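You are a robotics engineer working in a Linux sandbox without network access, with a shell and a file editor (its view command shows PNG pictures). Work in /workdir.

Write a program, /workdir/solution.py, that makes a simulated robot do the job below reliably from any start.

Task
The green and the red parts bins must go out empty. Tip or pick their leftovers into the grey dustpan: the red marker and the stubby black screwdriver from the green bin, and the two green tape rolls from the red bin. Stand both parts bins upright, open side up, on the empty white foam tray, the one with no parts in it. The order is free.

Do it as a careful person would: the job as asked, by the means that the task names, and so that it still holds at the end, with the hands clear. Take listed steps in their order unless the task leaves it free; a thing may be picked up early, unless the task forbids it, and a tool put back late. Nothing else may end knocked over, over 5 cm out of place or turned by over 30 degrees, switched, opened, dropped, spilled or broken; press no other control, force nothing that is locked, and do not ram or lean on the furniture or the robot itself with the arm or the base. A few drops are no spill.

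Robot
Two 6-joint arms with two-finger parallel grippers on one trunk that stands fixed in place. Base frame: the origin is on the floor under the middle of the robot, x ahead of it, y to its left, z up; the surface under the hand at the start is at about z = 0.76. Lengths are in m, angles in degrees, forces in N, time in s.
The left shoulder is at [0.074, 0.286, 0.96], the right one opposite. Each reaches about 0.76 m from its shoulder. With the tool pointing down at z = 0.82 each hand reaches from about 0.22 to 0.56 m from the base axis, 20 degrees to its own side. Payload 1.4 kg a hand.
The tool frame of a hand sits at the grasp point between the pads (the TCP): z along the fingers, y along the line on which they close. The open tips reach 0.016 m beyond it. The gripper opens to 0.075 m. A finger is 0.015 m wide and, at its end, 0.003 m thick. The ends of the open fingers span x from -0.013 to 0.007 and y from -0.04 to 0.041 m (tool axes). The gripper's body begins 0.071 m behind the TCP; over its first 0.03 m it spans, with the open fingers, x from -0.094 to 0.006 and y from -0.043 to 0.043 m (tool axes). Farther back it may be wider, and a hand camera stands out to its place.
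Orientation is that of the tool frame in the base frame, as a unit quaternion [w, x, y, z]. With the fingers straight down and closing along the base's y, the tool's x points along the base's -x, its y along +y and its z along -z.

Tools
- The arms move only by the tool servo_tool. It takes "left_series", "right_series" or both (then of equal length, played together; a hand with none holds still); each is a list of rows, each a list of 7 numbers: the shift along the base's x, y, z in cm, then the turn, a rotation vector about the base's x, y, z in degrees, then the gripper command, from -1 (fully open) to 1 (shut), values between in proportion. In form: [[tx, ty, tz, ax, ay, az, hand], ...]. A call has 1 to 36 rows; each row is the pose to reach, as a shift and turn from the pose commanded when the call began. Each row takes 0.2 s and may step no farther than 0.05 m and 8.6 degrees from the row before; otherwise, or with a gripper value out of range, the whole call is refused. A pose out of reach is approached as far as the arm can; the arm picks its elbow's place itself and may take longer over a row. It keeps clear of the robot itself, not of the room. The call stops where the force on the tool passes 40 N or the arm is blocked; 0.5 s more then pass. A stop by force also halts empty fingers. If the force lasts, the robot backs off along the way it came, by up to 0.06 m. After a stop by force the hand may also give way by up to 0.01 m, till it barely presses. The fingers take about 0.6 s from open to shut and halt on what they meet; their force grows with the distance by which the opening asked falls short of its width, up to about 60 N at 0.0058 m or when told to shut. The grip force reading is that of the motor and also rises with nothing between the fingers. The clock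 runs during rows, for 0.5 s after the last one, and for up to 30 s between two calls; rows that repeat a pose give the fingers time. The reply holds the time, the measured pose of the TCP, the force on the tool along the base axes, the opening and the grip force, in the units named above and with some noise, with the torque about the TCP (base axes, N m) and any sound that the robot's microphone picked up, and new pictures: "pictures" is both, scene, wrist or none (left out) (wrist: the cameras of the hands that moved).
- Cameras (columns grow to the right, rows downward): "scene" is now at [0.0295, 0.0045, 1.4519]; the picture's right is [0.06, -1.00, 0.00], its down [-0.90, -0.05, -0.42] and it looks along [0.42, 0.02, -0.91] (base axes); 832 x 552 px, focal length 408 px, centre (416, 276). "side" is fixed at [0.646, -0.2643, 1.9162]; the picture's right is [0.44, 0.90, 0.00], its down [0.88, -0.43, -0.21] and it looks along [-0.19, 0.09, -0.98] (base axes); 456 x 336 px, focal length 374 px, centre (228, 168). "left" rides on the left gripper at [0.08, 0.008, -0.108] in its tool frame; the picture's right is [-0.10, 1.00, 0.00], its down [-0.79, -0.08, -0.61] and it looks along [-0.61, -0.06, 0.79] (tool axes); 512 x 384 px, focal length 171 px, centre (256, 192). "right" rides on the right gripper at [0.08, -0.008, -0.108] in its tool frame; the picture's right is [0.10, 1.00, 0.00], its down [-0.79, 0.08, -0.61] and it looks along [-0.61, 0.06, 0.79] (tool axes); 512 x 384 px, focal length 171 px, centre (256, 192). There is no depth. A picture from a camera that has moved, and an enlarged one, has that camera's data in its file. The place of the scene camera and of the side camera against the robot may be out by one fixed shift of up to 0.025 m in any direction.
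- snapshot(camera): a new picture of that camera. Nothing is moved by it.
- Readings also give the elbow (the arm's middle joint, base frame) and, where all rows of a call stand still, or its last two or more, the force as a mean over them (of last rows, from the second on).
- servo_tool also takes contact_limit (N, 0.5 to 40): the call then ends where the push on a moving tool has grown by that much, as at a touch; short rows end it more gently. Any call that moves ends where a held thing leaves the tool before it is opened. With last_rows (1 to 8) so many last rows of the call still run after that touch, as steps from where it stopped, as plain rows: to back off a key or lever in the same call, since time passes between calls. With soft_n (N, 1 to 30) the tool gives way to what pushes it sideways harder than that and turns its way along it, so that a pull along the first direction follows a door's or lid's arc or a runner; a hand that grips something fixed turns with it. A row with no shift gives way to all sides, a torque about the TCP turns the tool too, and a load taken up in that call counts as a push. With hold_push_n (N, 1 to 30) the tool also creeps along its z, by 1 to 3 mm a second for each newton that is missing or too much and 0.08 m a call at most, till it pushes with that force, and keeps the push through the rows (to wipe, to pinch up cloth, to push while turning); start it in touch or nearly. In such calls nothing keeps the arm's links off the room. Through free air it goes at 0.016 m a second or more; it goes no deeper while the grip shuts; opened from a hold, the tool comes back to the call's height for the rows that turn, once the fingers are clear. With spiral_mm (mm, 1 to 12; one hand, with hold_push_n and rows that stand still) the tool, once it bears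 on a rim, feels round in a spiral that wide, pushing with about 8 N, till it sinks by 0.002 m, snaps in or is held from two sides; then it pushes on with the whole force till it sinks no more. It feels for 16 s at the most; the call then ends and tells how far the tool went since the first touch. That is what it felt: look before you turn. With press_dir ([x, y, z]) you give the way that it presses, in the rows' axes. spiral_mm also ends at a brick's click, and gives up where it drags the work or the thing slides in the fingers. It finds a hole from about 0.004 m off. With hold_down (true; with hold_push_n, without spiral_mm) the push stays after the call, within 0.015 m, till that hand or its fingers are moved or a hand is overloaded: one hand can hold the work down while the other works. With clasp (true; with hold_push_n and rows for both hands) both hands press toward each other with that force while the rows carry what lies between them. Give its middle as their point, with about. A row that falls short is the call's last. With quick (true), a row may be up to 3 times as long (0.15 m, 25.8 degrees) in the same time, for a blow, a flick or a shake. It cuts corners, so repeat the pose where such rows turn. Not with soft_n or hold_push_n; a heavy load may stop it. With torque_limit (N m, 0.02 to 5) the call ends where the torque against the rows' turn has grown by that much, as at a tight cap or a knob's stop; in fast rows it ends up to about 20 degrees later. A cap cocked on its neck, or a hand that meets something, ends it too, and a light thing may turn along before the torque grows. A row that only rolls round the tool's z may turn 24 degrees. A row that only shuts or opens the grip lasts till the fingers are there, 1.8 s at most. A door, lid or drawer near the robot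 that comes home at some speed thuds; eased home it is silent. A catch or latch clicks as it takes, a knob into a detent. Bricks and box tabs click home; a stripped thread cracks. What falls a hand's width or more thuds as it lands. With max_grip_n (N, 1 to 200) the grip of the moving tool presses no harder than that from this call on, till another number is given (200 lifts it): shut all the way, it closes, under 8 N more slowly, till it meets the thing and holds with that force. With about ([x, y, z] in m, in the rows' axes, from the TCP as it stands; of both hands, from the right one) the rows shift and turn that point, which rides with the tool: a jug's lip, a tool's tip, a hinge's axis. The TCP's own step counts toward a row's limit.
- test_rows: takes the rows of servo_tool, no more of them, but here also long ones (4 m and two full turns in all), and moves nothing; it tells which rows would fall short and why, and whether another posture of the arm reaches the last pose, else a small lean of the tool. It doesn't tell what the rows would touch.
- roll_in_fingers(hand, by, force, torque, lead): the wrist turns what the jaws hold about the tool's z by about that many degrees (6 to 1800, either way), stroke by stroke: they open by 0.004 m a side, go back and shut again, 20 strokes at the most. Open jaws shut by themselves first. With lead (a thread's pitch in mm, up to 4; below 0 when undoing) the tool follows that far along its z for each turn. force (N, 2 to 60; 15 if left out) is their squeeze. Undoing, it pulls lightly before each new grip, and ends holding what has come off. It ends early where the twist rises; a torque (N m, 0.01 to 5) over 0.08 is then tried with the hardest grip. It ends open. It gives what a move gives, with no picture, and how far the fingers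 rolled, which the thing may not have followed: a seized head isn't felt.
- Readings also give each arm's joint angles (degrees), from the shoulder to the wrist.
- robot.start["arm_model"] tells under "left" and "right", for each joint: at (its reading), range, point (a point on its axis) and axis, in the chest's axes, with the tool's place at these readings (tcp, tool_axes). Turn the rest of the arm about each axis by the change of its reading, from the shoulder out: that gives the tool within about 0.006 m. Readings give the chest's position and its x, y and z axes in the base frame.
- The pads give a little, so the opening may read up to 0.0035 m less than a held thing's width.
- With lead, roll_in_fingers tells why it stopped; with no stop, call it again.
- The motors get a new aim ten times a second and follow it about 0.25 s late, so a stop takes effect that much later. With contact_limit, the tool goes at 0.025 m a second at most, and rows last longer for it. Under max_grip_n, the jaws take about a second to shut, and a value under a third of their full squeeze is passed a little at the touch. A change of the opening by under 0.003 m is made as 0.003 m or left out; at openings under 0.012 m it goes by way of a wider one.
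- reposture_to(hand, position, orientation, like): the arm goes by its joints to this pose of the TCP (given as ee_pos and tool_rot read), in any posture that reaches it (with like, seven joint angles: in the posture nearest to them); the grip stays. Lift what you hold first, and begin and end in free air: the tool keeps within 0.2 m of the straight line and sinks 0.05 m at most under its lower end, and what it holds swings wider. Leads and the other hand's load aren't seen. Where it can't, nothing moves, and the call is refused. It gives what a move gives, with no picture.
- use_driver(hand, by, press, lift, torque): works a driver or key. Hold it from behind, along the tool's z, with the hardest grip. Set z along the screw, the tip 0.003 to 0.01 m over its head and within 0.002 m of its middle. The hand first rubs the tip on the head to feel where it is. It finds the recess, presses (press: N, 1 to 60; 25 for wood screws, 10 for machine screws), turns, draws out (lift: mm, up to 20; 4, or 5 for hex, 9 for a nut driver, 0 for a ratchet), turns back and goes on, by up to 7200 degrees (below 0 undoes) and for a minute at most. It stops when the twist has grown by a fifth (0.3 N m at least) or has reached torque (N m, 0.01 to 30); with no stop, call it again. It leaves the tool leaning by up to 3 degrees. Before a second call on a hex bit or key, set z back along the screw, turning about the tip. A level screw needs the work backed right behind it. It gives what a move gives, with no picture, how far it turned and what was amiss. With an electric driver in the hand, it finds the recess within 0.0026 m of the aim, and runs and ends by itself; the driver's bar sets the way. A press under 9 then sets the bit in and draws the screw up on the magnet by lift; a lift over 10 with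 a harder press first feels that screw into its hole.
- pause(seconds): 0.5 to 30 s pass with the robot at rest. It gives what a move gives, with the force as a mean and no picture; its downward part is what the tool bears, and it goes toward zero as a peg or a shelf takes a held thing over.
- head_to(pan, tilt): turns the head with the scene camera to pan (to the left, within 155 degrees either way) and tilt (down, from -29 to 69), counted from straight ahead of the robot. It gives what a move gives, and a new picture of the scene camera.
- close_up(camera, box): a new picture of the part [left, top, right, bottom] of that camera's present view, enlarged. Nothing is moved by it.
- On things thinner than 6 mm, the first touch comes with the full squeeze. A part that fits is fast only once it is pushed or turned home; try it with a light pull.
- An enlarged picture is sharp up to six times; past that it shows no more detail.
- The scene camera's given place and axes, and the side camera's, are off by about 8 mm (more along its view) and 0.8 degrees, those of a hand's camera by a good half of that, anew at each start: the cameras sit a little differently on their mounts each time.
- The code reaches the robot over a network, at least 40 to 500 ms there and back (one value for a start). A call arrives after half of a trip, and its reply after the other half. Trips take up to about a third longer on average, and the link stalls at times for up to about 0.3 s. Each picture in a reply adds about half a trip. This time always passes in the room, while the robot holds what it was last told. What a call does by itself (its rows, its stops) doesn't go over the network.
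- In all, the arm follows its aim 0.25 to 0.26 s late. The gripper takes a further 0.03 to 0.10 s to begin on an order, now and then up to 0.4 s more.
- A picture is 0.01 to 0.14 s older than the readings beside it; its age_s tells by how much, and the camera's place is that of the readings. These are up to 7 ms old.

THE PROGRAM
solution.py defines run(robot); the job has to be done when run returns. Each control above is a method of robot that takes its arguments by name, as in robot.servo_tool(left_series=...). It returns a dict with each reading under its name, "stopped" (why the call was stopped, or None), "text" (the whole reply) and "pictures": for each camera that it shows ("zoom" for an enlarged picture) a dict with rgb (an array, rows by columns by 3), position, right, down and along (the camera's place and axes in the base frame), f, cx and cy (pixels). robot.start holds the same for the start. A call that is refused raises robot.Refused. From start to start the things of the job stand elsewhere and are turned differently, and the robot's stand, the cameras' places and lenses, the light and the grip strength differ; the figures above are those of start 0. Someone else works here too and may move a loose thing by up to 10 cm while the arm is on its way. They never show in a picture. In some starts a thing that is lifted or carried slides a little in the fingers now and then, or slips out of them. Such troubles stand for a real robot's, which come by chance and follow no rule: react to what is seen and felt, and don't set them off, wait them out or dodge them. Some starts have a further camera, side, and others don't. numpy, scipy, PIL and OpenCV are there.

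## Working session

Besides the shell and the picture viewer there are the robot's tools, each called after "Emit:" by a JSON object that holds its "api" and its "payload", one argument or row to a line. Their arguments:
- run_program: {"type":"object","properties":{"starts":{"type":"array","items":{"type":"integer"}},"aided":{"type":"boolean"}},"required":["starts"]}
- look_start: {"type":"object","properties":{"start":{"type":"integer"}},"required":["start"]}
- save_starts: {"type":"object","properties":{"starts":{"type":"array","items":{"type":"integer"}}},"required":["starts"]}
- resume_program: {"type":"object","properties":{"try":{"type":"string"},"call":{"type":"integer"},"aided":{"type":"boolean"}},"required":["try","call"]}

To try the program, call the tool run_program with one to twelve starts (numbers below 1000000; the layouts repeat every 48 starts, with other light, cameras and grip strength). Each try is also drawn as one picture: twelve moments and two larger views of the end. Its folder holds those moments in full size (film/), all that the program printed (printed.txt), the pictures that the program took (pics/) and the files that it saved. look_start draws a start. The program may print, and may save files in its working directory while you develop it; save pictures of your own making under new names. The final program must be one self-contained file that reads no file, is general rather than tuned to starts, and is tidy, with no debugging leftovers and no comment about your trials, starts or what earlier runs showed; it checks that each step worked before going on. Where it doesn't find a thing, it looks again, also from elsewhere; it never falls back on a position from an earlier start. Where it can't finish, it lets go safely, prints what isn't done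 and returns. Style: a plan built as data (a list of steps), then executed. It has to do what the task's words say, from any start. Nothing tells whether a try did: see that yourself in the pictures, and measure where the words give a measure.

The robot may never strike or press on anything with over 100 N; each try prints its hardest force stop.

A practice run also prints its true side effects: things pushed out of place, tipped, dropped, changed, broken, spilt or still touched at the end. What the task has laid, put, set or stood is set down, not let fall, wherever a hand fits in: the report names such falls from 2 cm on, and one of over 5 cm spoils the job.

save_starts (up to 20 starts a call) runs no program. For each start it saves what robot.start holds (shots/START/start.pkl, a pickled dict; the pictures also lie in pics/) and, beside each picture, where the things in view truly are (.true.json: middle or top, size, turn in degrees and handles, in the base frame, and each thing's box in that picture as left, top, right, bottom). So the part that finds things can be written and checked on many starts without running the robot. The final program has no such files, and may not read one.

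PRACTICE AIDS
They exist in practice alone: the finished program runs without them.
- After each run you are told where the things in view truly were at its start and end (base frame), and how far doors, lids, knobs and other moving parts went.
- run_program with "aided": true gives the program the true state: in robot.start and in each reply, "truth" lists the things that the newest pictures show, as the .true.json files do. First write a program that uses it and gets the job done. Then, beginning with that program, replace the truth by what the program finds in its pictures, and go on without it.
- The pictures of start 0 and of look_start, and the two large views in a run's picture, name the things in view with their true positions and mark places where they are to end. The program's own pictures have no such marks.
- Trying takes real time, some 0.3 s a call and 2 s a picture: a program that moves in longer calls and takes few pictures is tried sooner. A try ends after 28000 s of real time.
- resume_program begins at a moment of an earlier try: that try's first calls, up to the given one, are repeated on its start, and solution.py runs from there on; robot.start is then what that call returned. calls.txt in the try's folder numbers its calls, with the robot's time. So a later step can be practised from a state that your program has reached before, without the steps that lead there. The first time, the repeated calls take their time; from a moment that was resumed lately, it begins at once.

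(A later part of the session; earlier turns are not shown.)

Emit:
{"api": "run_program", "payload": {
  "starts": [216,218,220,39,40,41,42,43,44,45,46,47]
}}

```text
start 216: the program ran to its end; ended at 508 s after 217 calls; force stops 0; side effects: none; picture: runs/033_start216/film.png
truly, at the start (base frame, m): stubby screwdriver middle [0.556, -0.072, 0.78], turned 87.0 degrees; dustpan middle [0.433, 0.362, 0.792], turned 0.0 degrees; marker pen middle [0.471, -0.067, 0.773], turned 177.0 degrees; insulating tape middle [0.504, 0.131, 0.773], turned 91.0 degrees; insulating tape middle [0.404, 0.129, 0.773], turned 91.0 degrees; green parts bin middle [0.491, -0.068, 0.822], turned 87.0 degrees; side base tray top [0.51, -0.37, 0.78], turned -90.0 degrees; red reject bin middle [0.454, 0.13, 0.822], turned 91.0 degrees; side base tray middle [0.51, -0.37, 0.774], turned -90.0 degrees
truly, at the end (base frame, m): stubby screwdriver middle [0.468, 0.33, 0.78], turned -2.0 degrees; dustpan middle [0.432, 0.362, 0.792], turned 0.0 degrees; marker pen middle [0.484, 0.281, 0.772], turned 180.0 degrees; insulating tape middle [0.511, 0.441, 0.774], turned -179.0 degrees; insulating tape middle [0.447, 0.403, 0.773], turned 90.0 degrees; green parts bin middle [0.504, -0.272, 0.842], turned 89.0 degrees; side base tray top [0.51, -0.37, 0.779], turned -90.0 degrees; red reject bin middle [0.506, -0.456, 0.842], turned 90.0 degrees; side base tray middle [0.51, -0.37, 0.774], turned -90.0 degrees
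truly, parts that move: tester's power switch turns from -12 (shut) to 12 (open) degrees: -12 at the start, -12 to -12 on the way, -12 at the end; green test button slides from 0 (shut) to 3 (open) mm: -0 at the start, -0 to -0 on the way, -0 at the end; bench scale tare button slides from 0 (shut) to 2 (open) mm: -0 at the start, -0 to -0 on the way, -0 at the end; screwdriver bit turns from 0 (shut) to 360 (open) degrees: -0 at the start, -0 to -0 on the way, -0 at the end; screwdriver trigger turns from 0 (shut) to 5 (open) degrees: -0 at the start, -0 to -0 on the way, -0 at the end
Next: a tape roll into the dustpan
Trouble: the left arm stopped: stopped in row 7 (left hand): the held thing left the tool; the commanded pose is now the measured one
Next: a tape roll into the dustpan
Next: the other tape roll into the dustpan
Next: the red bin onto the tray
Next: the marker into the dustpan
Next: the marker into the dustpan
Next: the screwdriver into the dustpan
Next: the green bin onto the tray
All done.

start 218: the program ran to its end; ended at 416 s after 207 calls; force stops 0; side effects: none; picture: runs/033_start218/film.png
truly, at the start (base frame, m): stubby screwdriver middle [0.395, -0.12, 0.78], turned -90.0 degrees; dustpan middle [0.432, 0.312, 0.792], turned 0.0 degrees; marker pen middle [0.48, -0.12, 0.773], turned 0.0 degrees; insulating tape middle [0.574, 0.087, 0.773], turned 87.0 degrees; insulating tape middle [0.474, 0.093, 0.773], turned 87.0 degrees; green parts bin middle [0.46, -0.12, 0.822], turned -90.0 degrees; side base tray top [0.51, -0.42, 0.78], turned -90.0 degrees; red reject bin middle [0.524, 0.09, 0.822], turned 87.0 degrees; side base tray middle [0.51, -0.42, 0.774], turned -90.0 degrees
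truly, at the end (base frame, m): stubby screwdriver middle [0.509, 0.28, 0.781], turned -27.0 degrees; dustpan middle [0.433, 0.312, 0.792], turned 0.0 degrees; marker pen middle [0.486, 0.236, 0.772], turned -15.0 degrees; insulating tape middle [0.507, 0.388, 0.774], turned -179.0 degrees; insulating tape middle [0.447, 0.342, 0.773], turned 90.0 degrees; green parts bin middle [0.504, -0.333, 0.842], turned -90.0 degrees; side base tray top [0.51, -0.42, 0.779], turned -90.0 degrees; red reject bin middle [0.477, -0.502, 0.842], turned 91.0 degrees; side base tray middle [0.51, -0.42, 0.774], turned -90.0 degrees; tester's power switch middle [0.68, 0.6, 0.81], turned to -12.0 degrees (shut -12.0, open 12.0); green test button middle [0.68, 0.64, 0.812], slid to -0.0 (shut 0.0, open 0.003)
truly, parts that move: tester's power switch turns from -12 (shut) to 12 (open) degrees: -12 at the start, -12 to -12 on the way, -12 at the end; green test button slides from 0 (shut) to 3 (open) mm: -0 at the start, -0 to -0 on the way, -0 at the end; bench scale tare button slides from 0 (shut) to 2 (open) mm: -0 at the start, -0 to -0 on the way, -0 at the end; screwdriver bit turns from 0 (shut) to 360 (open) degrees: -0 at the start, -0 to -0 on the way, -0 at the end; screwdriver trigger turns from 0 (shut) to 5 (open) degrees: -0 at the start, -0 to -0 on the way, -0 at the end
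Next: a tape roll into the dustpan
Next: a tape roll into the dustpan
Next: the other tape roll into the dustpan
Next: the red bin onto the tray
Next: the marker into the dustpan
Next: the marker into the dustpan
Next: the screwdriver into the dustpan
Next: the green bin onto the tray
All done.

start 220: the program ran to its end; ended at 483 s after 248 calls; force stops 0; side effects: none; picture: runs/033_start220/film.png
truly, at the start (base frame, m): stubby screwdriver middle [0.345, -0.07, 0.78], turned -90.0 degrees; dustpan middle [0.383, 0.362, 0.792], turned 0.0 degrees; marker pen middle [0.43, -0.07, 0.773], turned 0.0 degrees; insulating tape middle [0.489, 0.111, 0.773], turned 76.0 degrees; insulating tape middle [0.393, 0.135, 0.773], turned 76.0 degrees; green parts bin middle [0.41, -0.07, 0.822], turned -90.0 degrees; side base tray top [0.46, -0.37, 0.78], turned -90.0 degrees; red reject bin middle [0.441, 0.123, 0.822], turned 76.0 degrees; side base tray middle [0.46, -0.37, 0.774], turned -90.0 degrees
truly, at the end (base frame, m): stubby screwdriver middle [0.453, 0.327, 0.78], turned -30.0 degrees; dustpan middle [0.383, 0.362, 0.792], turned 0.0 degrees; marker pen middle [0.434, 0.283, 0.773], turned -15.0 degrees; insulating tape middle [0.459, 0.434, 0.774], turned -180.0 degrees; insulating tape middle [0.396, 0.392, 0.773], turned 90.0 degrees; green parts bin middle [0.415, -0.284, 0.842], turned -90.0 degrees; side base tray top [0.46, -0.37, 0.779], turned -90.0 degrees; red reject bin middle [0.456, -0.46, 0.842], turned 89.0 degrees; side base tray middle [0.46, -0.37, 0.774], turned -90.0 degrees; tester's power switch middle [0.63, 0.65, 0.81], turned to -12.0 degrees (shut -12.0, open 12.0); power supply plug middle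 [0.68, 0.502, 0.805], turned -90.0 degrees; green test button middle [0.63, 0.69, 0.812], slid to -0.0 (shut 0.0, open 0.003); finished base middle [0.643, -0.643, 0.833], turned 179.0 degrees; finished base middle [0.644, -0.665, 0.833], turned 179.0 degrees
truly, parts that move: tester's power switch turns from -12 (shut) to 12 (open) degrees: -12 at the start, -12 to -12 on the way, -12 at the end; green test button slides from 0 (shut) to 3 (open) mm: -0 at the start, -0 to -0 on the way, -0 at the end; bench scale tare button slides from 0 (shut) to 2 (open) mm: -0 at the start, -0 to -0 on the way, -0 at the end; screwdriver bit turns from 0 (shut) to 360 (open) degrees: -0 at the start, -0 to -0 on the way, -0 at the end; screwdriver trigger turns from 0 (shut) to 5 (open) degrees: -0 at the start, -0 to -0 on the way, -0 at the end
Next: a tape roll into the dustpan
Next: the other tape roll into the dustpan
Next: the red bin onto the tray
Next: the red bin onto the tray
Next: the marker into the dustpan
Next: the screwdriver into the dustpan
Next: the green bin onto the tray
Next: the green bin onto the tray
Next: the green bin onto the tray
All done.

start 39: the program ran to its end; ended at 435 s after 203 calls; force stops 0; side effects: none; picture: runs/033_start39/film.png
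truly, at the start (base frame, m): stubby screwdriver middle [0.533, -0.12, 0.78], turned 92.0 degrees; dustpan middle [0.432, 0.312, 0.792], turned 0.0 degrees; marker pen middle [0.448, -0.123, 0.773], turned -178.0 degrees; insulating tape middle [0.443, 0.067, 0.773], turned -87.0 degrees; insulating tape middle [0.543, 0.073, 0.773], turned -87.0 degrees; green parts bin middle [0.468, -0.122, 0.822], turned 92.0 degrees; side base tray top [0.51, -0.42, 0.78], turned -90.0 degrees; red reject bin middle [0.493, 0.07, 0.822], turned -87.0 degrees; side base tray middle [0.51, -0.42, 0.774], turned -90.0 degrees
truly, at the end (base frame, m): stubby screwdriver middle [0.5, 0.282, 0.78], turned -18.0 degrees; dustpan middle [0.432, 0.312, 0.792], turned 0.0 degrees; marker pen middle [0.479, 0.241, 0.773], turned 165.0 degrees; insulating tape middle [0.512, 0.39, 0.774], turned 174.0 degrees; insulating tape middle [0.461, 0.345, 0.773], turned -90.0 degrees; green parts bin middle [0.506, -0.324, 0.842], turned 91.0 degrees; side base tray top [0.51, -0.42, 0.779], turned -90.0 degrees; red reject bin middle [0.503, -0.507, 0.842], turned -90.0 degrees; side base tray middle [0.51, -0.42, 0.774], turned -90.0 degrees; tester's power switch middle [0.68, 0.6, 0.81], turned to -12.0 degrees (shut -12.0, open 12.0); green test button middle [0.68, 0.64, 0.812], slid to -0.0 (shut 0.0, open 0.003)
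truly, parts that move: tester's power switch turns from -12 (shut) to 12 (open) degrees: -12 at the start, -12 to -12 on the way, -12 at the end; green test button slides from 0 (shut) to 3 (open) mm: -0 at the start, -0 to -0 on the way, -0 at the end; bench scale tare button slides from 0 (shut) to 2 (open) mm: -0 at the start, -0 to -0 on the way, -0 at the end; screwdriver trigger turns from 0 (shut) to 5 (open) degrees: -0 at the start, -0 to -0 on the way, -0 at the end; screwdriver bit turns from 0 (shut) to 360 (open) degrees: -0 at the start, -0 to -0 on the way, -0 at the end
Next: a tape roll into the dustpan
Next: the other tape roll into the dustpan
Next: the red bin onto the tray
Next: the marker into the dustpan
Next: the marker into the dustpan
Next: the screwdriver into the dustpan
Next: the green bin onto the tray
All done.

start 40: the program ran to its end; ended at 466 s after 227 calls; force stops 0; side effects: none; picture: runs/033_start40/film.png
truly, at the start (base frame, m): stubby screwdriver middle [0.487, -0.116, 0.78], turned -91.0 degrees; dustpan middle [0.482, 0.312, 0.792], turned 0.0 degrees; marker pen middle [0.572, -0.117, 0.773], turned -1.0 degrees; insulating tape middle [0.46, 0.07, 0.773], turned -90.0 degrees; insulating tape middle [0.56, 0.07, 0.773], turned -90.0 degrees; green parts bin middle [0.552, -0.117, 0.822], turned -91.0 degrees; side base tray top [0.56, -0.42, 0.78], turned -90.0 degrees; red reject bin middle [0.51, 0.07, 0.822], turned -90.0 degrees
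truly, at the end (base frame, m): stubby screwdriver middle [0.554, 0.284, 0.78], turned -45.0 degrees; dustpan middle [0.482, 0.312, 0.792], turned 0.0 degrees; marker pen middle [0.537, 0.238, 0.773], turned -14.0 degrees; insulating tape middle [0.555, 0.388, 0.774], turned -179.0 degrees; insulating tape middle [0.503, 0.342, 0.773], turned -6.0 degrees; green parts bin middle [0.559, -0.335, 0.842], turned -90.0 degrees; side base tray top [0.56, -0.42, 0.779], turned -90.0 degrees; red reject bin middle [0.527, -0.507, 0.842], turned -90.0 degrees; side base tray middle [0.56, -0.42, 0.774], turned -90.0 degrees
truly, parts that move: tester's power switch turns from -12 (shut) to 12 (open) degrees: -12 at the start, -12 to -12 on the way, -12 at the end; green test button slides from 0 (shut) to 3 (open) mm: -0 at the start, -0 to -0 on the way, -0 at the end; bench scale tare button slides from 0 (shut) to 2 (open) mm: -0 at the start, -0 to -0 on the way, -0 at the end; screwdriver bit turns from 0 (shut) to 360 (open) degrees: -0 at the start, -0 to -0 on the way, -0 at the end; screwdriver trigger turns from 0 (shut) to 5 (open) degrees: -0 at the start, -0 to -0 on the way, -0 at the end
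Next: a tape roll into the dustpan
Next: the other tape roll into the dustpan
Trouble: the fingers missed the tape
Next: the other tape roll into the dustpan
Next: the red bin onto the tray
Next: the marker into the dustpan
Next: the marker into the dustpan
Next: the screwdriver into the dustpan
Next: the green bin onto the tray
All done.

start 41: the program ran to its end; ended at 501 s after 241 calls; force stops 0; side effects: none; picture: runs/033_start41/film.png
truly, at the start (base frame, m): stubby screwdriver middle [0.445, -0.07, 0.78], turned -90.0 degrees; dustpan middle [0.483, 0.362, 0.792], turned 0.0 degrees; marker pen middle [0.53, -0.07, 0.773], turned 0.0 degrees; insulating tape middle [0.482, 0.125, 0.773], turned -97.0 degrees; insulating tape middle [0.582, 0.113, 0.773], turned -97.0 degrees; green parts bin middle [0.51, -0.07, 0.822], turned -90.0 degrees; side base tray top [0.56, -0.37, 0.78], turned -90.0 degrees; red reject bin middle [0.532, 0.119, 0.822], turned -97.0 degrees
truly, at the end (base frame, m): stubby screwdriver middle [0.544, 0.339, 0.78], turned 52.0 degrees; dustpan middle [0.483, 0.362, 0.792], turned 0.0 degrees; marker pen middle [0.541, 0.281, 0.773], turned -15.0 degrees; insulating tape middle [0.504, 0.388, 0.773], turned -94.0 degrees; insulating tape middle [0.555, 0.433, 0.774], turned -10.0 degrees; green parts bin middle [0.544, -0.284, 0.842], turned -90.0 degrees; side base tray top [0.56, -0.37, 0.779], turned -90.0 degrees; red reject bin middle [0.554, -0.458, 0.842], turned -91.0 degrees; side base tray middle [0.56, -0.37, 0.774], turned -90.0 degrees
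truly, parts that move: tester's power switch turns from -12 (shut) to 12 (open) degrees: -12 at the start, -12 to -12 on the way, -12 at the end; green test button slides from 0 (shut) to 3 (open) mm: -0 at the start, -0 to -0 on the way, -0 at the end; bench scale tare button slides from 0 (shut) to 2 (open) mm: -0 at the start, -0 to -0 on the way, -0 at the end; screwdriver bit turns from 0 (shut) to 360 (open) degrees: -0 at the start, -0 to -0 on the way, -0 at the end; screwdriver trigger turns from 0 (shut) to 5 (open) degrees: -0 at the start, -0 to -0 on the way, -0 at the end
Next: a tape roll into the dustpan
Trouble: the tape is not where it was
Next: a tape roll into the dustpan
Next: the other tape roll into the dustpan
Next: the red bin onto the tray
Next: the red bin onto the tray
Next: the marker into the dustpan
Next: the marker into the dustpan
Next: the screwdriver into the dustpan
Next: the green bin onto the tray
All done.

start 42: the program ran to its end; ended at 561 s after 275 calls; force stops 0; side effects: none; picture: runs/033_start42/film.png
truly, at the start (base frame, m): stubby screwdriver middle [0.388, -0.108, 0.78], turned -98.0 degrees; dustpan middle [0.382, 0.312, 0.792], turned 0.0 degrees; marker pen middle [0.472, -0.12, 0.773], turned -8.0 degrees; insulating tape middle [0.36, 0.07, 0.773], turned -90.0 degrees; insulating tape middle [0.46, 0.07, 0.773], turned -90.0 degrees; green parts bin middle [0.452, -0.117, 0.822], turned -98.0 degrees; side base tray top [0.46, -0.42, 0.78], turned -90.0 degrees; red reject bin middle [0.41, 0.07, 0.822], turned -90.0 degrees; side base tray middle [0.46, -0.42, 0.774], turned -90.0 degrees
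truly, at the end (base frame, m): stubby screwdriver middle [0.415, 0.288, 0.78], turned 0.0 degrees; dustpan middle [0.383, 0.312, 0.792], turned 0.0 degrees; marker pen middle [0.439, 0.248, 0.774], turned 0.0 degrees; insulating tape middle [0.462, 0.392, 0.774], turned -176.0 degrees; insulating tape middle [0.41, 0.347, 0.773], turned -90.0 degrees; green parts bin middle [0.436, -0.336, 0.842], turned -89.0 degrees; side base tray top [0.46, -0.42, 0.779], turned -90.0 degrees; red reject bin middle [0.427, -0.505, 0.842], turned -90.0 degrees; side base tray middle [0.46, -0.42, 0.774], turned -90.0 degrees; tester's power switch middle [0.63, 0.6, 0.81], turned to -12.0 degrees (shut -12.0, open 12.0); green test button middle [0.63, 0.64, 0.812], slid to -0.0 (shut 0.0, open 0.003); power supply plug middle [0.68, 0.452, 0.805], turned -90.0 degrees; speaker tester middle [0.65, 0.66, 0.79], turned -90.0 degrees; finished base middle [0.643, -0.693, 0.833], turned 179.0 degrees
truly, parts that move: tester's power switch turns from -12 (shut) to 12 (open) degrees: -12 at the start, -12 to -12 on the way, -12 at the end; green test button slides from 0 (shut) to 3 (open) mm: -0 at the start, -0 to -0 on the way, -0 at the end; bench scale tare button slides from 0 (shut) to 2 (open) mm: -0 at the start, -0 to -0 on the way, -0 at the end; screwdriver trigger turns from 0 (shut) to 5 (open) degrees: -0 at the start, -0 to -0 on the way, -0 at the end; screwdriver bit turns from 0 (shut) to 360 (open) degrees: -0 at the start, -0 to -0 on the way, -0 at the end
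Next: a tape roll into the dustpan
Next: the other tape roll into the dustpan
Next: the red bin onto the tray
Trouble: the red bin has slid in the fingers
Next: the red bin onto the tray
Next: the red bin onto the tray
Next: the marker into the dustpan
Next: the screwdriver into the dustpan
Next: the screwdriver into the dustpan
Trouble: the left arm stopped: stopped in row 5 (left hand): the held thing left the tool; the commanded pose is now the measured one
Next: the screwdriver into the dustpan
Next: the green bin onto the tray
All done.

start 43: the program ran to its end; ended at 410 s after 195 calls; force stops 0; side effects: none; picture: runs/033_start43/film.png
truly, at the start (base frame, m): stubby screwdriver middle [0.41, -0.149, 0.78], turned -93.0 degrees; dustpan middle [0.432, 0.262, 0.792], turned 0.0 degrees; marker pen middle [0.495, -0.154, 0.773], turned -3.0 degrees; insulating tape middle [0.41, 0.02, 0.773], turned -90.0 degrees; insulating tape middle [0.51, 0.02, 0.773], turned -90.0 degrees; green parts bin middle [0.475, -0.153, 0.822], turned -93.0 degrees; side base tray top [0.51, -0.47, 0.78], turned -90.0 degrees; red reject bin middle [0.46, 0.02, 0.822], turned -90.0 degrees; side base tray middle [0.51, -0.47, 0.774], turned -90.0 degrees
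truly, at the end (base frame, m): stubby screwdriver middle [0.508, 0.225, 0.781], turned -27.0 degrees; dustpan middle [0.433, 0.262, 0.792], turned 0.0 degrees; marker pen middle [0.484, 0.187, 0.773], turned -14.0 degrees; insulating tape middle [0.509, 0.336, 0.774], turned 180.0 degrees; insulating tape middle [0.456, 0.288, 0.773], turned -90.0 degrees; green parts bin middle [0.494, -0.389, 0.842], turned -90.0 degrees; side base tray top [0.51, -0.47, 0.779], turned -90.0 degrees; red reject bin middle [0.505, -0.563, 0.842], turned -89.0 degrees; side base tray middle [0.51, -0.47, 0.774], turned -90.0 degrees; tester's power switch middle [0.68, 0.55, 0.81], turned to -12.0 degrees (shut -12.0, open 12.0); green test button middle [0.68, 0.59, 0.812], slid to -0.0 (shut 0.0, open 0.003)
truly, parts that move: tester's power switch turns from -12 (shut) to 12 (open) degrees: -12 at the start, -12 to -12 on the way, -12 at the end; green test button slides from 0 (shut) to 3 (open) mm: -0 at the start, -0 to -0 on the way, -0 at the end; bench scale tare button slides from 0 (shut) to 2 (open) mm: -0 at the start, -0 to -0 on the way, -0 at the end; screwdriver trigger turns from 0 (shut) to 5 (open) degrees: -0 at the start, -0 to -0 on the way, -0 at the end; screwdriver bit turns from 0 (shut) to 360 (open) degrees: -0 at the start, -0 to -0 on the way, -0 at the end
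Next: a tape roll into the dustpan
Next: the other tape roll into the dustpan
Next: the red bin onto the tray
Next: the marker into the dustpan
Next: the marker into the dustpan
Next: the screwdriver into the dustpan
Next: the green bin onto the tray
All done.

start 44: the program ran to its end; ended at 450 s after 214 calls; force stops 0; side effects: none; picture: runs/033_start44/film.png
truly, at the start (base frame, m): stubby screwdriver middle [0.395, -0.17, 0.78], turned -90.0 degrees; dustpan middle [0.432, 0.262, 0.792], turned 0.0 degrees; marker pen middle [0.48, -0.17, 0.773], turned 0.0 degrees; insulating tape middle [0.4, 0.044, 0.773], turned -95.0 degrees; insulating tape middle [0.5, 0.035, 0.773], turned -95.0 degrees; green parts bin middle [0.46, -0.17, 0.822], turned -90.0 degrees; side base tray top [0.51, -0.47, 0.78], turned -90.0 degrees; red reject bin middle [0.45, 0.04, 0.822], turned -95.0 degrees; side base tray middle [0.51, -0.47, 0.774], turned -90.0 degrees
truly, at the end (base frame, m): stubby screwdriver middle [0.498, 0.226, 0.78], turned -15.0 degrees; dustpan middle [0.433, 0.262, 0.792], turned 0.0 degrees; marker pen middle [0.484, 0.181, 0.772], turned -15.0 degrees; insulating tape middle [0.512, 0.338, 0.774], turned 178.0 degrees; insulating tape middle [0.457, 0.292, 0.773], turned -91.0 degrees; green parts bin middle [0.509, -0.388, 0.842], turned -90.0 degrees; side base tray top [0.51, -0.47, 0.779], turned -90.0 degrees; red reject bin middle [0.478, -0.554, 0.842], turned -90.0 degrees; side base tray middle [0.51, -0.47, 0.774], turned -90.0 degrees; tester's power switch middle [0.68, 0.55, 0.81], turned to -12.0 degrees (shut -12.0, open 12.0); green test button middle [0.68, 0.59, 0.812], slid to -0.0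 (shut 0.0, open 0.003)
truly, parts that move: tester's power switch turns from -12 (shut) to 12 (open) degrees: -12 at the start, -12 to -12 on the way, -12 at the end; green test button slides from 0 (shut) to 3 (open) mm: -0 at the start, -0 to -0 on the way, -0 at the end; screwdriver bit turns from 0 (shut) to 360 (open) degrees: -0 at the start, -0 to -0 on the way, -0 at the end; screwdriver trigger turns from 0 (shut) to 5 (open) degrees: -0 at the start, -0 to -0 on the way, -0 at the end
Next: a tape roll into the dustpan
Trouble: the fingers missed the tape
Next: a tape roll into the dustpan
Next: the other tape roll into the dustpan
Next: the red bin onto the tray
Next: the marker into the dustpan
Next: the marker into the dustpan
Next: the screwdriver into the dustpan
Next: the green bin onto the tray
All done.

start 45: the program ran to its end; ended at 525 s after 262 calls; force stops 0; side effects: none; picture: runs/033_start45/film.png
truly, at the start (base frame, m): stubby screwdriver middle [0.494, -0.169, 0.78], turned 93.0 degrees; dustpan middle [0.432, 0.262, 0.792], turned 0.0 degrees; marker pen middle [0.409, -0.173, 0.773], turned -177.0 degrees; insulating tape middle [0.538, 0.019, 0.773], turned 94.0 degrees; insulating tape middle [0.438, 0.013, 0.773], turned 94.0 degrees; green parts bin middle [0.429, -0.172, 0.822], turned 93.0 degrees; side base tray top [0.51, -0.47, 0.78], turned -90.0 degrees; red reject bin middle [0.488, 0.016, 0.822], turned 94.0 degrees; side base tray middle [0.51, -0.47, 0.774], turned -90.0 degrees
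truly, at the end (base frame, m): stubby screwdriver middle [0.497, 0.223, 0.78], turned -18.0 degrees; dustpan middle [0.432, 0.262, 0.792], turned 0.0 degrees; marker pen middle [0.477, 0.185, 0.773], turned 165.0 degrees; insulating tape middle [0.506, 0.338, 0.774], turned -179.0 degrees; insulating tape middle [0.45, 0.288, 0.773], turned 90.0 degrees; green parts bin middle [0.516, -0.381, 0.842], turned 89.0 degrees; side base tray top [0.51, -0.47, 0.779], turned -90.0 degrees; red reject bin middle [0.474, -0.547, 0.842], turned 91.0 degrees; side base tray middle [0.51, -0.47, 0.774], turned -90.0 degrees; tester's power switch middle [0.68, 0.55, 0.81], turned to -12.0 degrees (shut -12.0, open 12.0); green test button middle [0.68, 0.59, 0.812], slid to -0.0 (shut 0.0, open 0.003)
truly, parts that move: tester's power switch turns from -12 (shut) to 12 (open) degrees: -12 at the start, -12 to -12 on the way, -12 at the end; green test button slides from 0 (shut) to 3 (open) mm: -0 at the start, -0 to -0 on the way, -0 at the end; bench scale tare button slides from 0 (shut) to 2 (open) mm: -0 at the start, -0 to -0 on the way, -0 at the end; screwdriver bit turns from 0 (shut) to 360 (open) degrees: -0 at the start, -0 to -0 on the way, -0 at the end; screwdriver trigger turns from 0 (shut) to 5 (open) degrees: -0 at the start, -0 to -0 on the way, -0 at the end
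Next: a tape roll into the dustpan
Next: a tape roll into the dustpan
Next: the other tape roll into the dustpan
Next: the red bin onto the tray
Next: the marker into the dustpan
Next: the marker into the dustpan
Next: the screwdriver into the dustpan
Trouble: the fingers missed the screwdriver
Next: the screwdriver into the dustpan
Next: the green bin onto the tray
All done.

start 46: the program ran to its end; ended at 521 s after 234 calls; force stops 0; side effects: none; picture: runs/033_start46/film.png
truly, at the start (base frame, m): stubby screwdriver middle [0.395, -0.07, 0.78], turned -90.0 degrees; dustpan middle [0.433, 0.362, 0.792], turned 0.0 degrees; marker pen middle [0.48, -0.07, 0.773], turned 0.0 degrees; insulating tape middle [0.457, 0.144, 0.773], turned -96.0 degrees; insulating tape middle [0.557, 0.134, 0.773], turned -96.0 degrees; green parts bin middle [0.46, -0.07, 0.822], turned -90.0 degrees; side base tray top [0.51, -0.37, 0.78], turned -90.0 degrees; red reject bin middle [0.507, 0.139, 0.822], turned -96.0 degrees; side base tray middle [0.51, -0.37, 0.774], turned -90.0 degrees
truly, at the end (base frame, m): stubby screwdriver middle [0.477, 0.326, 0.78], turned -11.0 degrees; dustpan middle [0.432, 0.362, 0.792], turned 0.0 degrees; marker pen middle [0.479, 0.279, 0.774], turned -15.0 degrees; insulating tape middle [0.51, 0.434, 0.774], turned 1.0 degrees; insulating tape middle [0.454, 0.399, 0.773], turned -90.0 degrees; green parts bin middle [0.482, -0.288, 0.842], turned -90.0 degrees; side base tray top [0.51, -0.37, 0.779], turned -90.0 degrees; red reject bin middle [0.476, -0.454, 0.842], turned -91.0 degrees; side base tray middle [0.51, -0.37, 0.774], turned -90.0 degrees
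truly, parts that move: tester's power switch turns from -12 (shut) to 12 (open) degrees: -12 at the start, -12 to -12 on the way, -12 at the end; green test button slides from 0 (shut) to 3 (open) mm: -0 at the start, -0 to -0 on the way, -0 at the end; bench scale tare button slides from 0 (shut) to 2 (open) mm: -0 at the start, -0 to -0 on the way, -0 at the end; screwdriver trigger turns from 0 (shut) to 5 (open) degrees: -0 at the start, -0 to -0 on the way, -0 at the end; screwdriver bit turns from 0 (shut) to 360 (open) degrees: -0 at the start, -0 to -0 on the way, -0 at the end
Next: a tape roll into the dustpan
Next: the other tape roll into the dustpan
Next: the red bin onto the tray
Next: the red bin onto the tray
Trouble: the red bin is not where it was
Next: the red bin onto the tray
Next: the marker into the dustpan
Next: the screwdriver into the dustpan
Next: the screwdriver into the dustpan
Next: the green bin onto the tray
All done.

start 47: the program ran to its end; ended at 468 s after 226 calls; force stops 0; side effects: none; picture: runs/033_start47/film.png
truly, at the start (base frame, m): stubby screwdriver middle [0.395, -0.07, 0.78], turned -90.0 degrees; dustpan middle [0.433, 0.362, 0.792], turned 0.0 degrees; marker pen middle [0.48, -0.07, 0.773], turned 0.0 degrees; insulating tape middle [0.417, 0.104, 0.773], turned -83.0 degrees; insulating tape middle [0.517, 0.116, 0.773], turned -83.0 degrees; green parts bin middle [0.46, -0.07, 0.822], turned -90.0 degrees; side base tray top [0.51, -0.37, 0.78], turned -90.0 degrees; red reject bin middle [0.467, 0.11, 0.822], turned -83.0 degrees; side base tray middle [0.51, -0.37, 0.774], turned -90.0 degrees
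truly, at the end (base frame, m): stubby screwdriver middle [0.502, 0.333, 0.78], turned 1.0 degrees; dustpan middle [0.433, 0.362, 0.792], turned 0.0 degrees; marker pen middle [0.49, 0.292, 0.773], turned 0.0 degrees; insulating tape middle [0.51, 0.431, 0.774], turned 10.0 degrees; insulating tape middle [0.455, 0.393, 0.773], turned -90.0 degrees; green parts bin middle [0.466, -0.285, 0.842], turned -90.0 degrees; side base tray top [0.51, -0.37, 0.779], turned -90.0 degrees; red reject bin middle [0.504, -0.457, 0.842], turned -91.0 degrees; side base tray middle [0.51, -0.37, 0.774], turned -90.0 degrees
truly, parts that move: tester's power switch turns from -12 (shut) to 12 (open) degrees: -12 at the start, -12 to -12 on the way, -12 at the end; bench scale tare button slides from 0 (shut) to 2 (open) mm: -0 at the start, -0 to -0 on the way, -0 at the end; green test button slides from 0 (shut) to 3 (open) mm: -0 at the start, -0 to -0 on the way, -0 at the end; screwdriver bit turns from 0 (shut) to 360 (open) degrees: -0 at the start, -0 to -0 on the way, -0 at the end; screwdriver trigger turns from 0 (shut) to 5 (open) degrees: -0 at the start, -0 to -0 on the way, -0 at the end
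Next: a tape roll into the dustpan
Next: the other tape roll into the dustpan
Next: the red bin onto the tray
Next: the red bin onto the tray
Next: the marker into the dustpan
Next: the screwdriver into the dustpan
Next: the screwdriver into the dustpan
Next: the green bin onto the tray
All done.
```

```bash
cd /workdir; ls runs/033_start220 runs/033_start220/film | head -40; ls runs/033_start220/pics | tail -5; python3 - <<'EOF'
import glob,cv2,numpy as np
ims=[]
for s in [216,218,220,39,40,41,42,43,44,45,46,47]:
    f=sorted(glob.glob(f'runs/033_start{s}/pics/*scene.png'))[-1]; im=cv2.imread(f)[150:350,170:740]; im=cv2.resize(im,(855,300),interpolation=cv2.INTER_CUBIC)
    cv2.putText(im,str(s),(5,290),0,.9,(0,255,255),2); ims.append(im)
cv2.imwrite('tmp/ends.png',np.vstack([np.hstack(ims[i:i+2]) for i in range(0,12,2)]))
EOF
```

```text
runs/033_start220:
calls.txt
film
film.png
pics
printed.txt
solution.py

runs/033_start220/film:
00_0s.png
01_23s.png
02_63s.png
03_86s.png
04_124s.png
05_156s.png
06_207s.png
07_246s.png
08_328s.png
09_393s.png
10_476s.png
11_483s.png
273_zoom.png
282_scene.json
282_scene.png
283_zoom.json
283_zoom.png
```

View /workdir/tmp/ends.png

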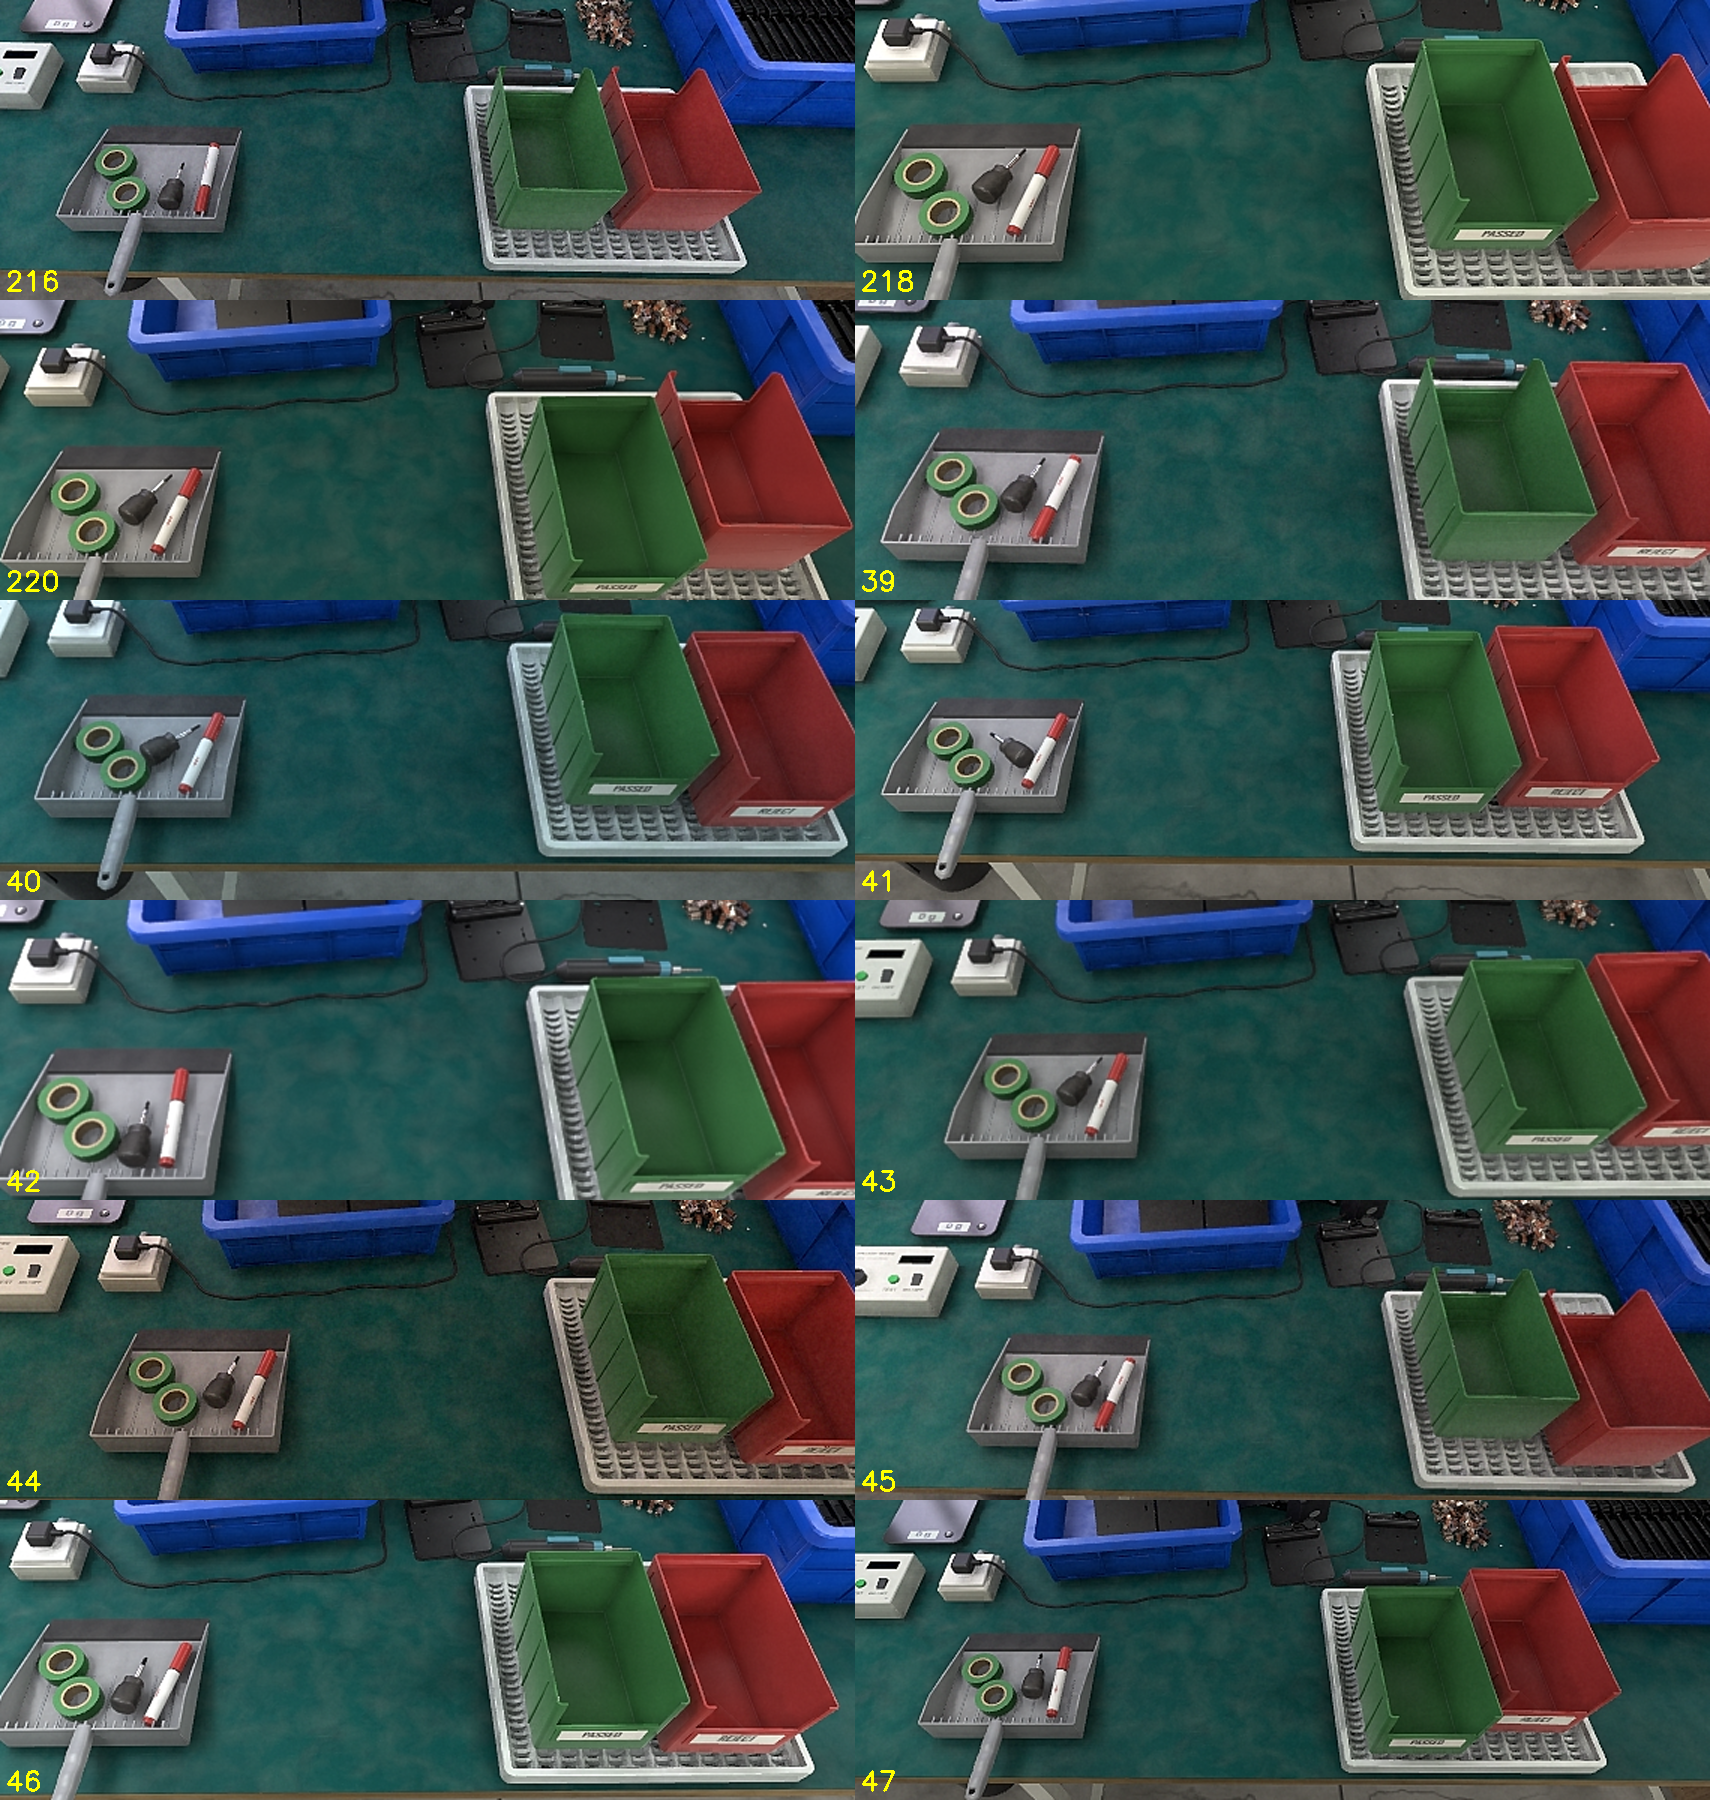

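```bash
cd /workdir; ls runs/033_start220/pics | grep png | tail -32 | tr '\n' ' '; echo; ls runs/033_start46/pics | grep png | sed -n 18,42p | tr '\n' ' '; echo; tail -n 62 runs/033_start220/calls.txt | cut -c1-110 | grep -v servo_tool
```

```text
198_zoom.png 201_right.png 203_right.png 205_scene.png 209_right.png 210_zoom.png 212_right.png 213_zoom.png 216_right.png 217_zoom.png 226_scene.png 227_zoom.png 229_right.png 231_right.png 234_scene.png 238_right.png 239_zoom.png 241_right.png 242_zoom.png 253_scene.png 254_zoom.png 256_right.png 258_right.png 261_scene.png 265_right.png 266_zoom.png 268_right.png 269_zoom.png 272_right.png 273_zoom.png 282_scene.png 283_zoom.png 
061_zoom.png 064_left.png 067_left.png 074_scene.png 077_zoom.png 079_zoom.png 086_scene.png 087_zoom.png 091_right.png 092_scene.png 096_right.png 099_right.png 104_scene.png 109_scene.png 110_zoom.png 114_right.png 119_right.png 122_right.png 129_scene.png 133_right.png 134_zoom.png 137_right.png 138_zoom.png 143_right.png 144_zoom.png 
193 393.5 s snapshot
194 394.2 s close_up
201 408.7 s snapshot
206 415.2 s close_up
209 417.8 s close_up
219 437.0 s snapshot
220 437.8 s close_up
227 452.1 s snapshot
232 458.6 s close_up
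235 461.2 s close_up
239 465.5 s close_up
247 482.0 s snapshot
248 482.7 s close_up
```

```bash
cd /workdir; python3 - <<'EOF'
import glob,cv2,numpy as np
ims=[]
for s,ns in ((220,(197,226,234,253,261,282)),(46,(86,92,104,109))):
    for n in ns:
        im=cv2.imread(f'runs/033_start{s}/pics/{n:03d}_scene.png')[130:370,200:780]; im=cv2.resize(im,(725,300),interpolation=cv2.INTER_CUBIC)
        cv2.putText(im,f'{s}:{n}',(5,290),0,.9,(0,255,255),2); ims.append(im)
cv2.imwrite('tmp/mid.png',np.vstack([np.hstack(ims[i:i+2]) for i in range(0,10,2)]))
EOF
grep -H "Trouble\|done" runs/03[23]_*/printed.txt | cut -c1-150; cmp solution.py runs/033_start47/solution.py && echo "solution.py is the validated file"
```

```text
runs/032_start175/printed.txt:All done.
runs/032_start193/printed.txt:All done.
runs/033_start216/printed.txt:Trouble: the left arm stopped: stopped in row 7 (left hand): the held thing left the tool; the commanded pose is now the
runs/033_start216/printed.txt:All done.
runs/033_start218/printed.txt:All done.
runs/033_start220/printed.txt:All done.
runs/033_start39/printed.txt:All done.
runs/033_start40/printed.txt:Trouble: the fingers missed the tape
runs/033_start40/printed.txt:All done.
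runs/033_start41/printed.txt:Trouble: the tape is not where it was
runs/033_start41/printed.txt:All done.
runs/033_start42/printed.txt:Trouble: the red bin has slid in the fingers
runs/033_start42/printed.txt:Trouble: the left arm stopped: stopped in row 5 (left hand): the held thing left the tool; the commanded pose is now the 
runs/033_start42/printed.txt:All done.
runs/033_start43/printed.txt:All done.
runs/033_start44/printed.txt:Trouble: the fingers missed the tape
runs/033_start44/printed.txt:All done.
runs/033_start45/printed.txt:Trouble: the fingers missed the screwdriver
runs/033_start45/printed.txt:All done.
runs/033_start46/printed.txt:Trouble: the red bin is not where it was
runs/033_start46/printed.txt:All done.
runs/033_start47/printed.txt:All done.
solution.py is the validated file
```

View /workdir/tmp/mid.png

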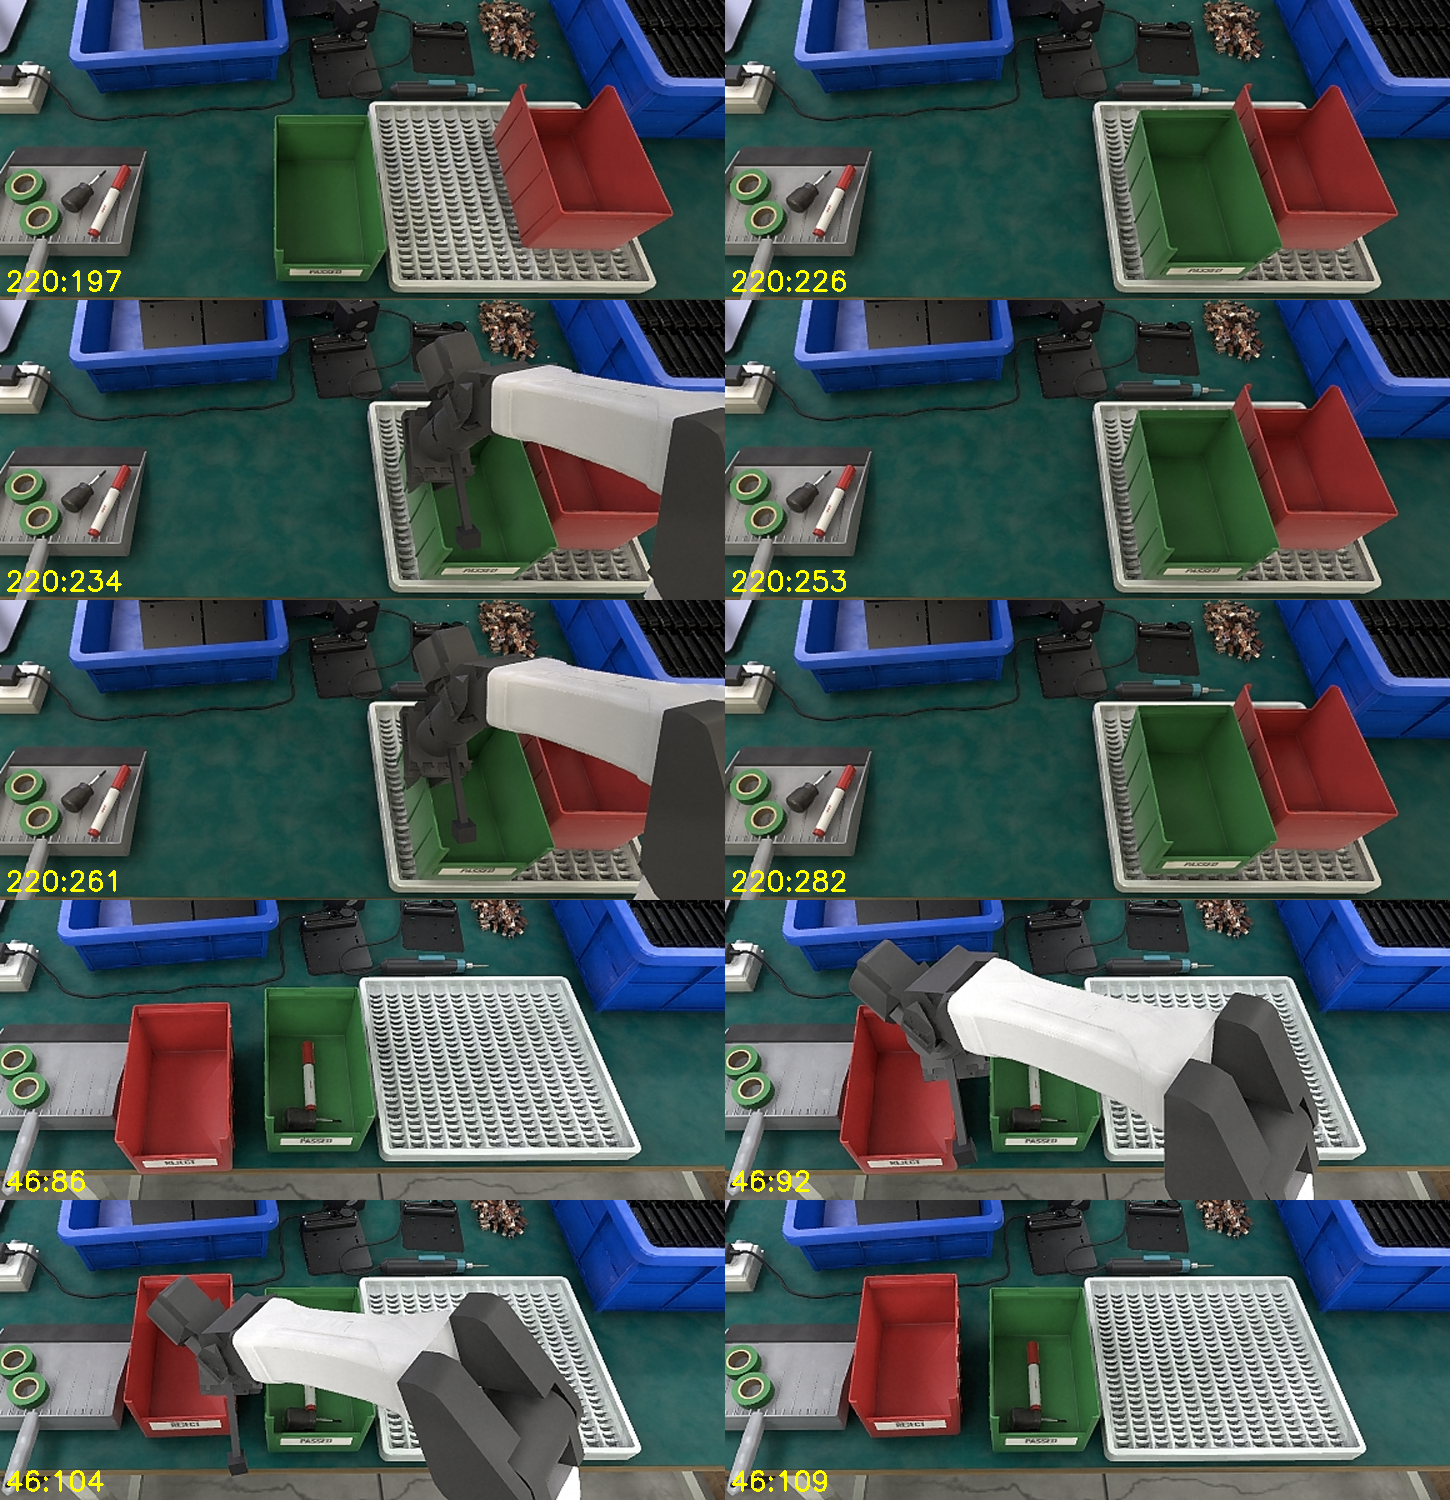

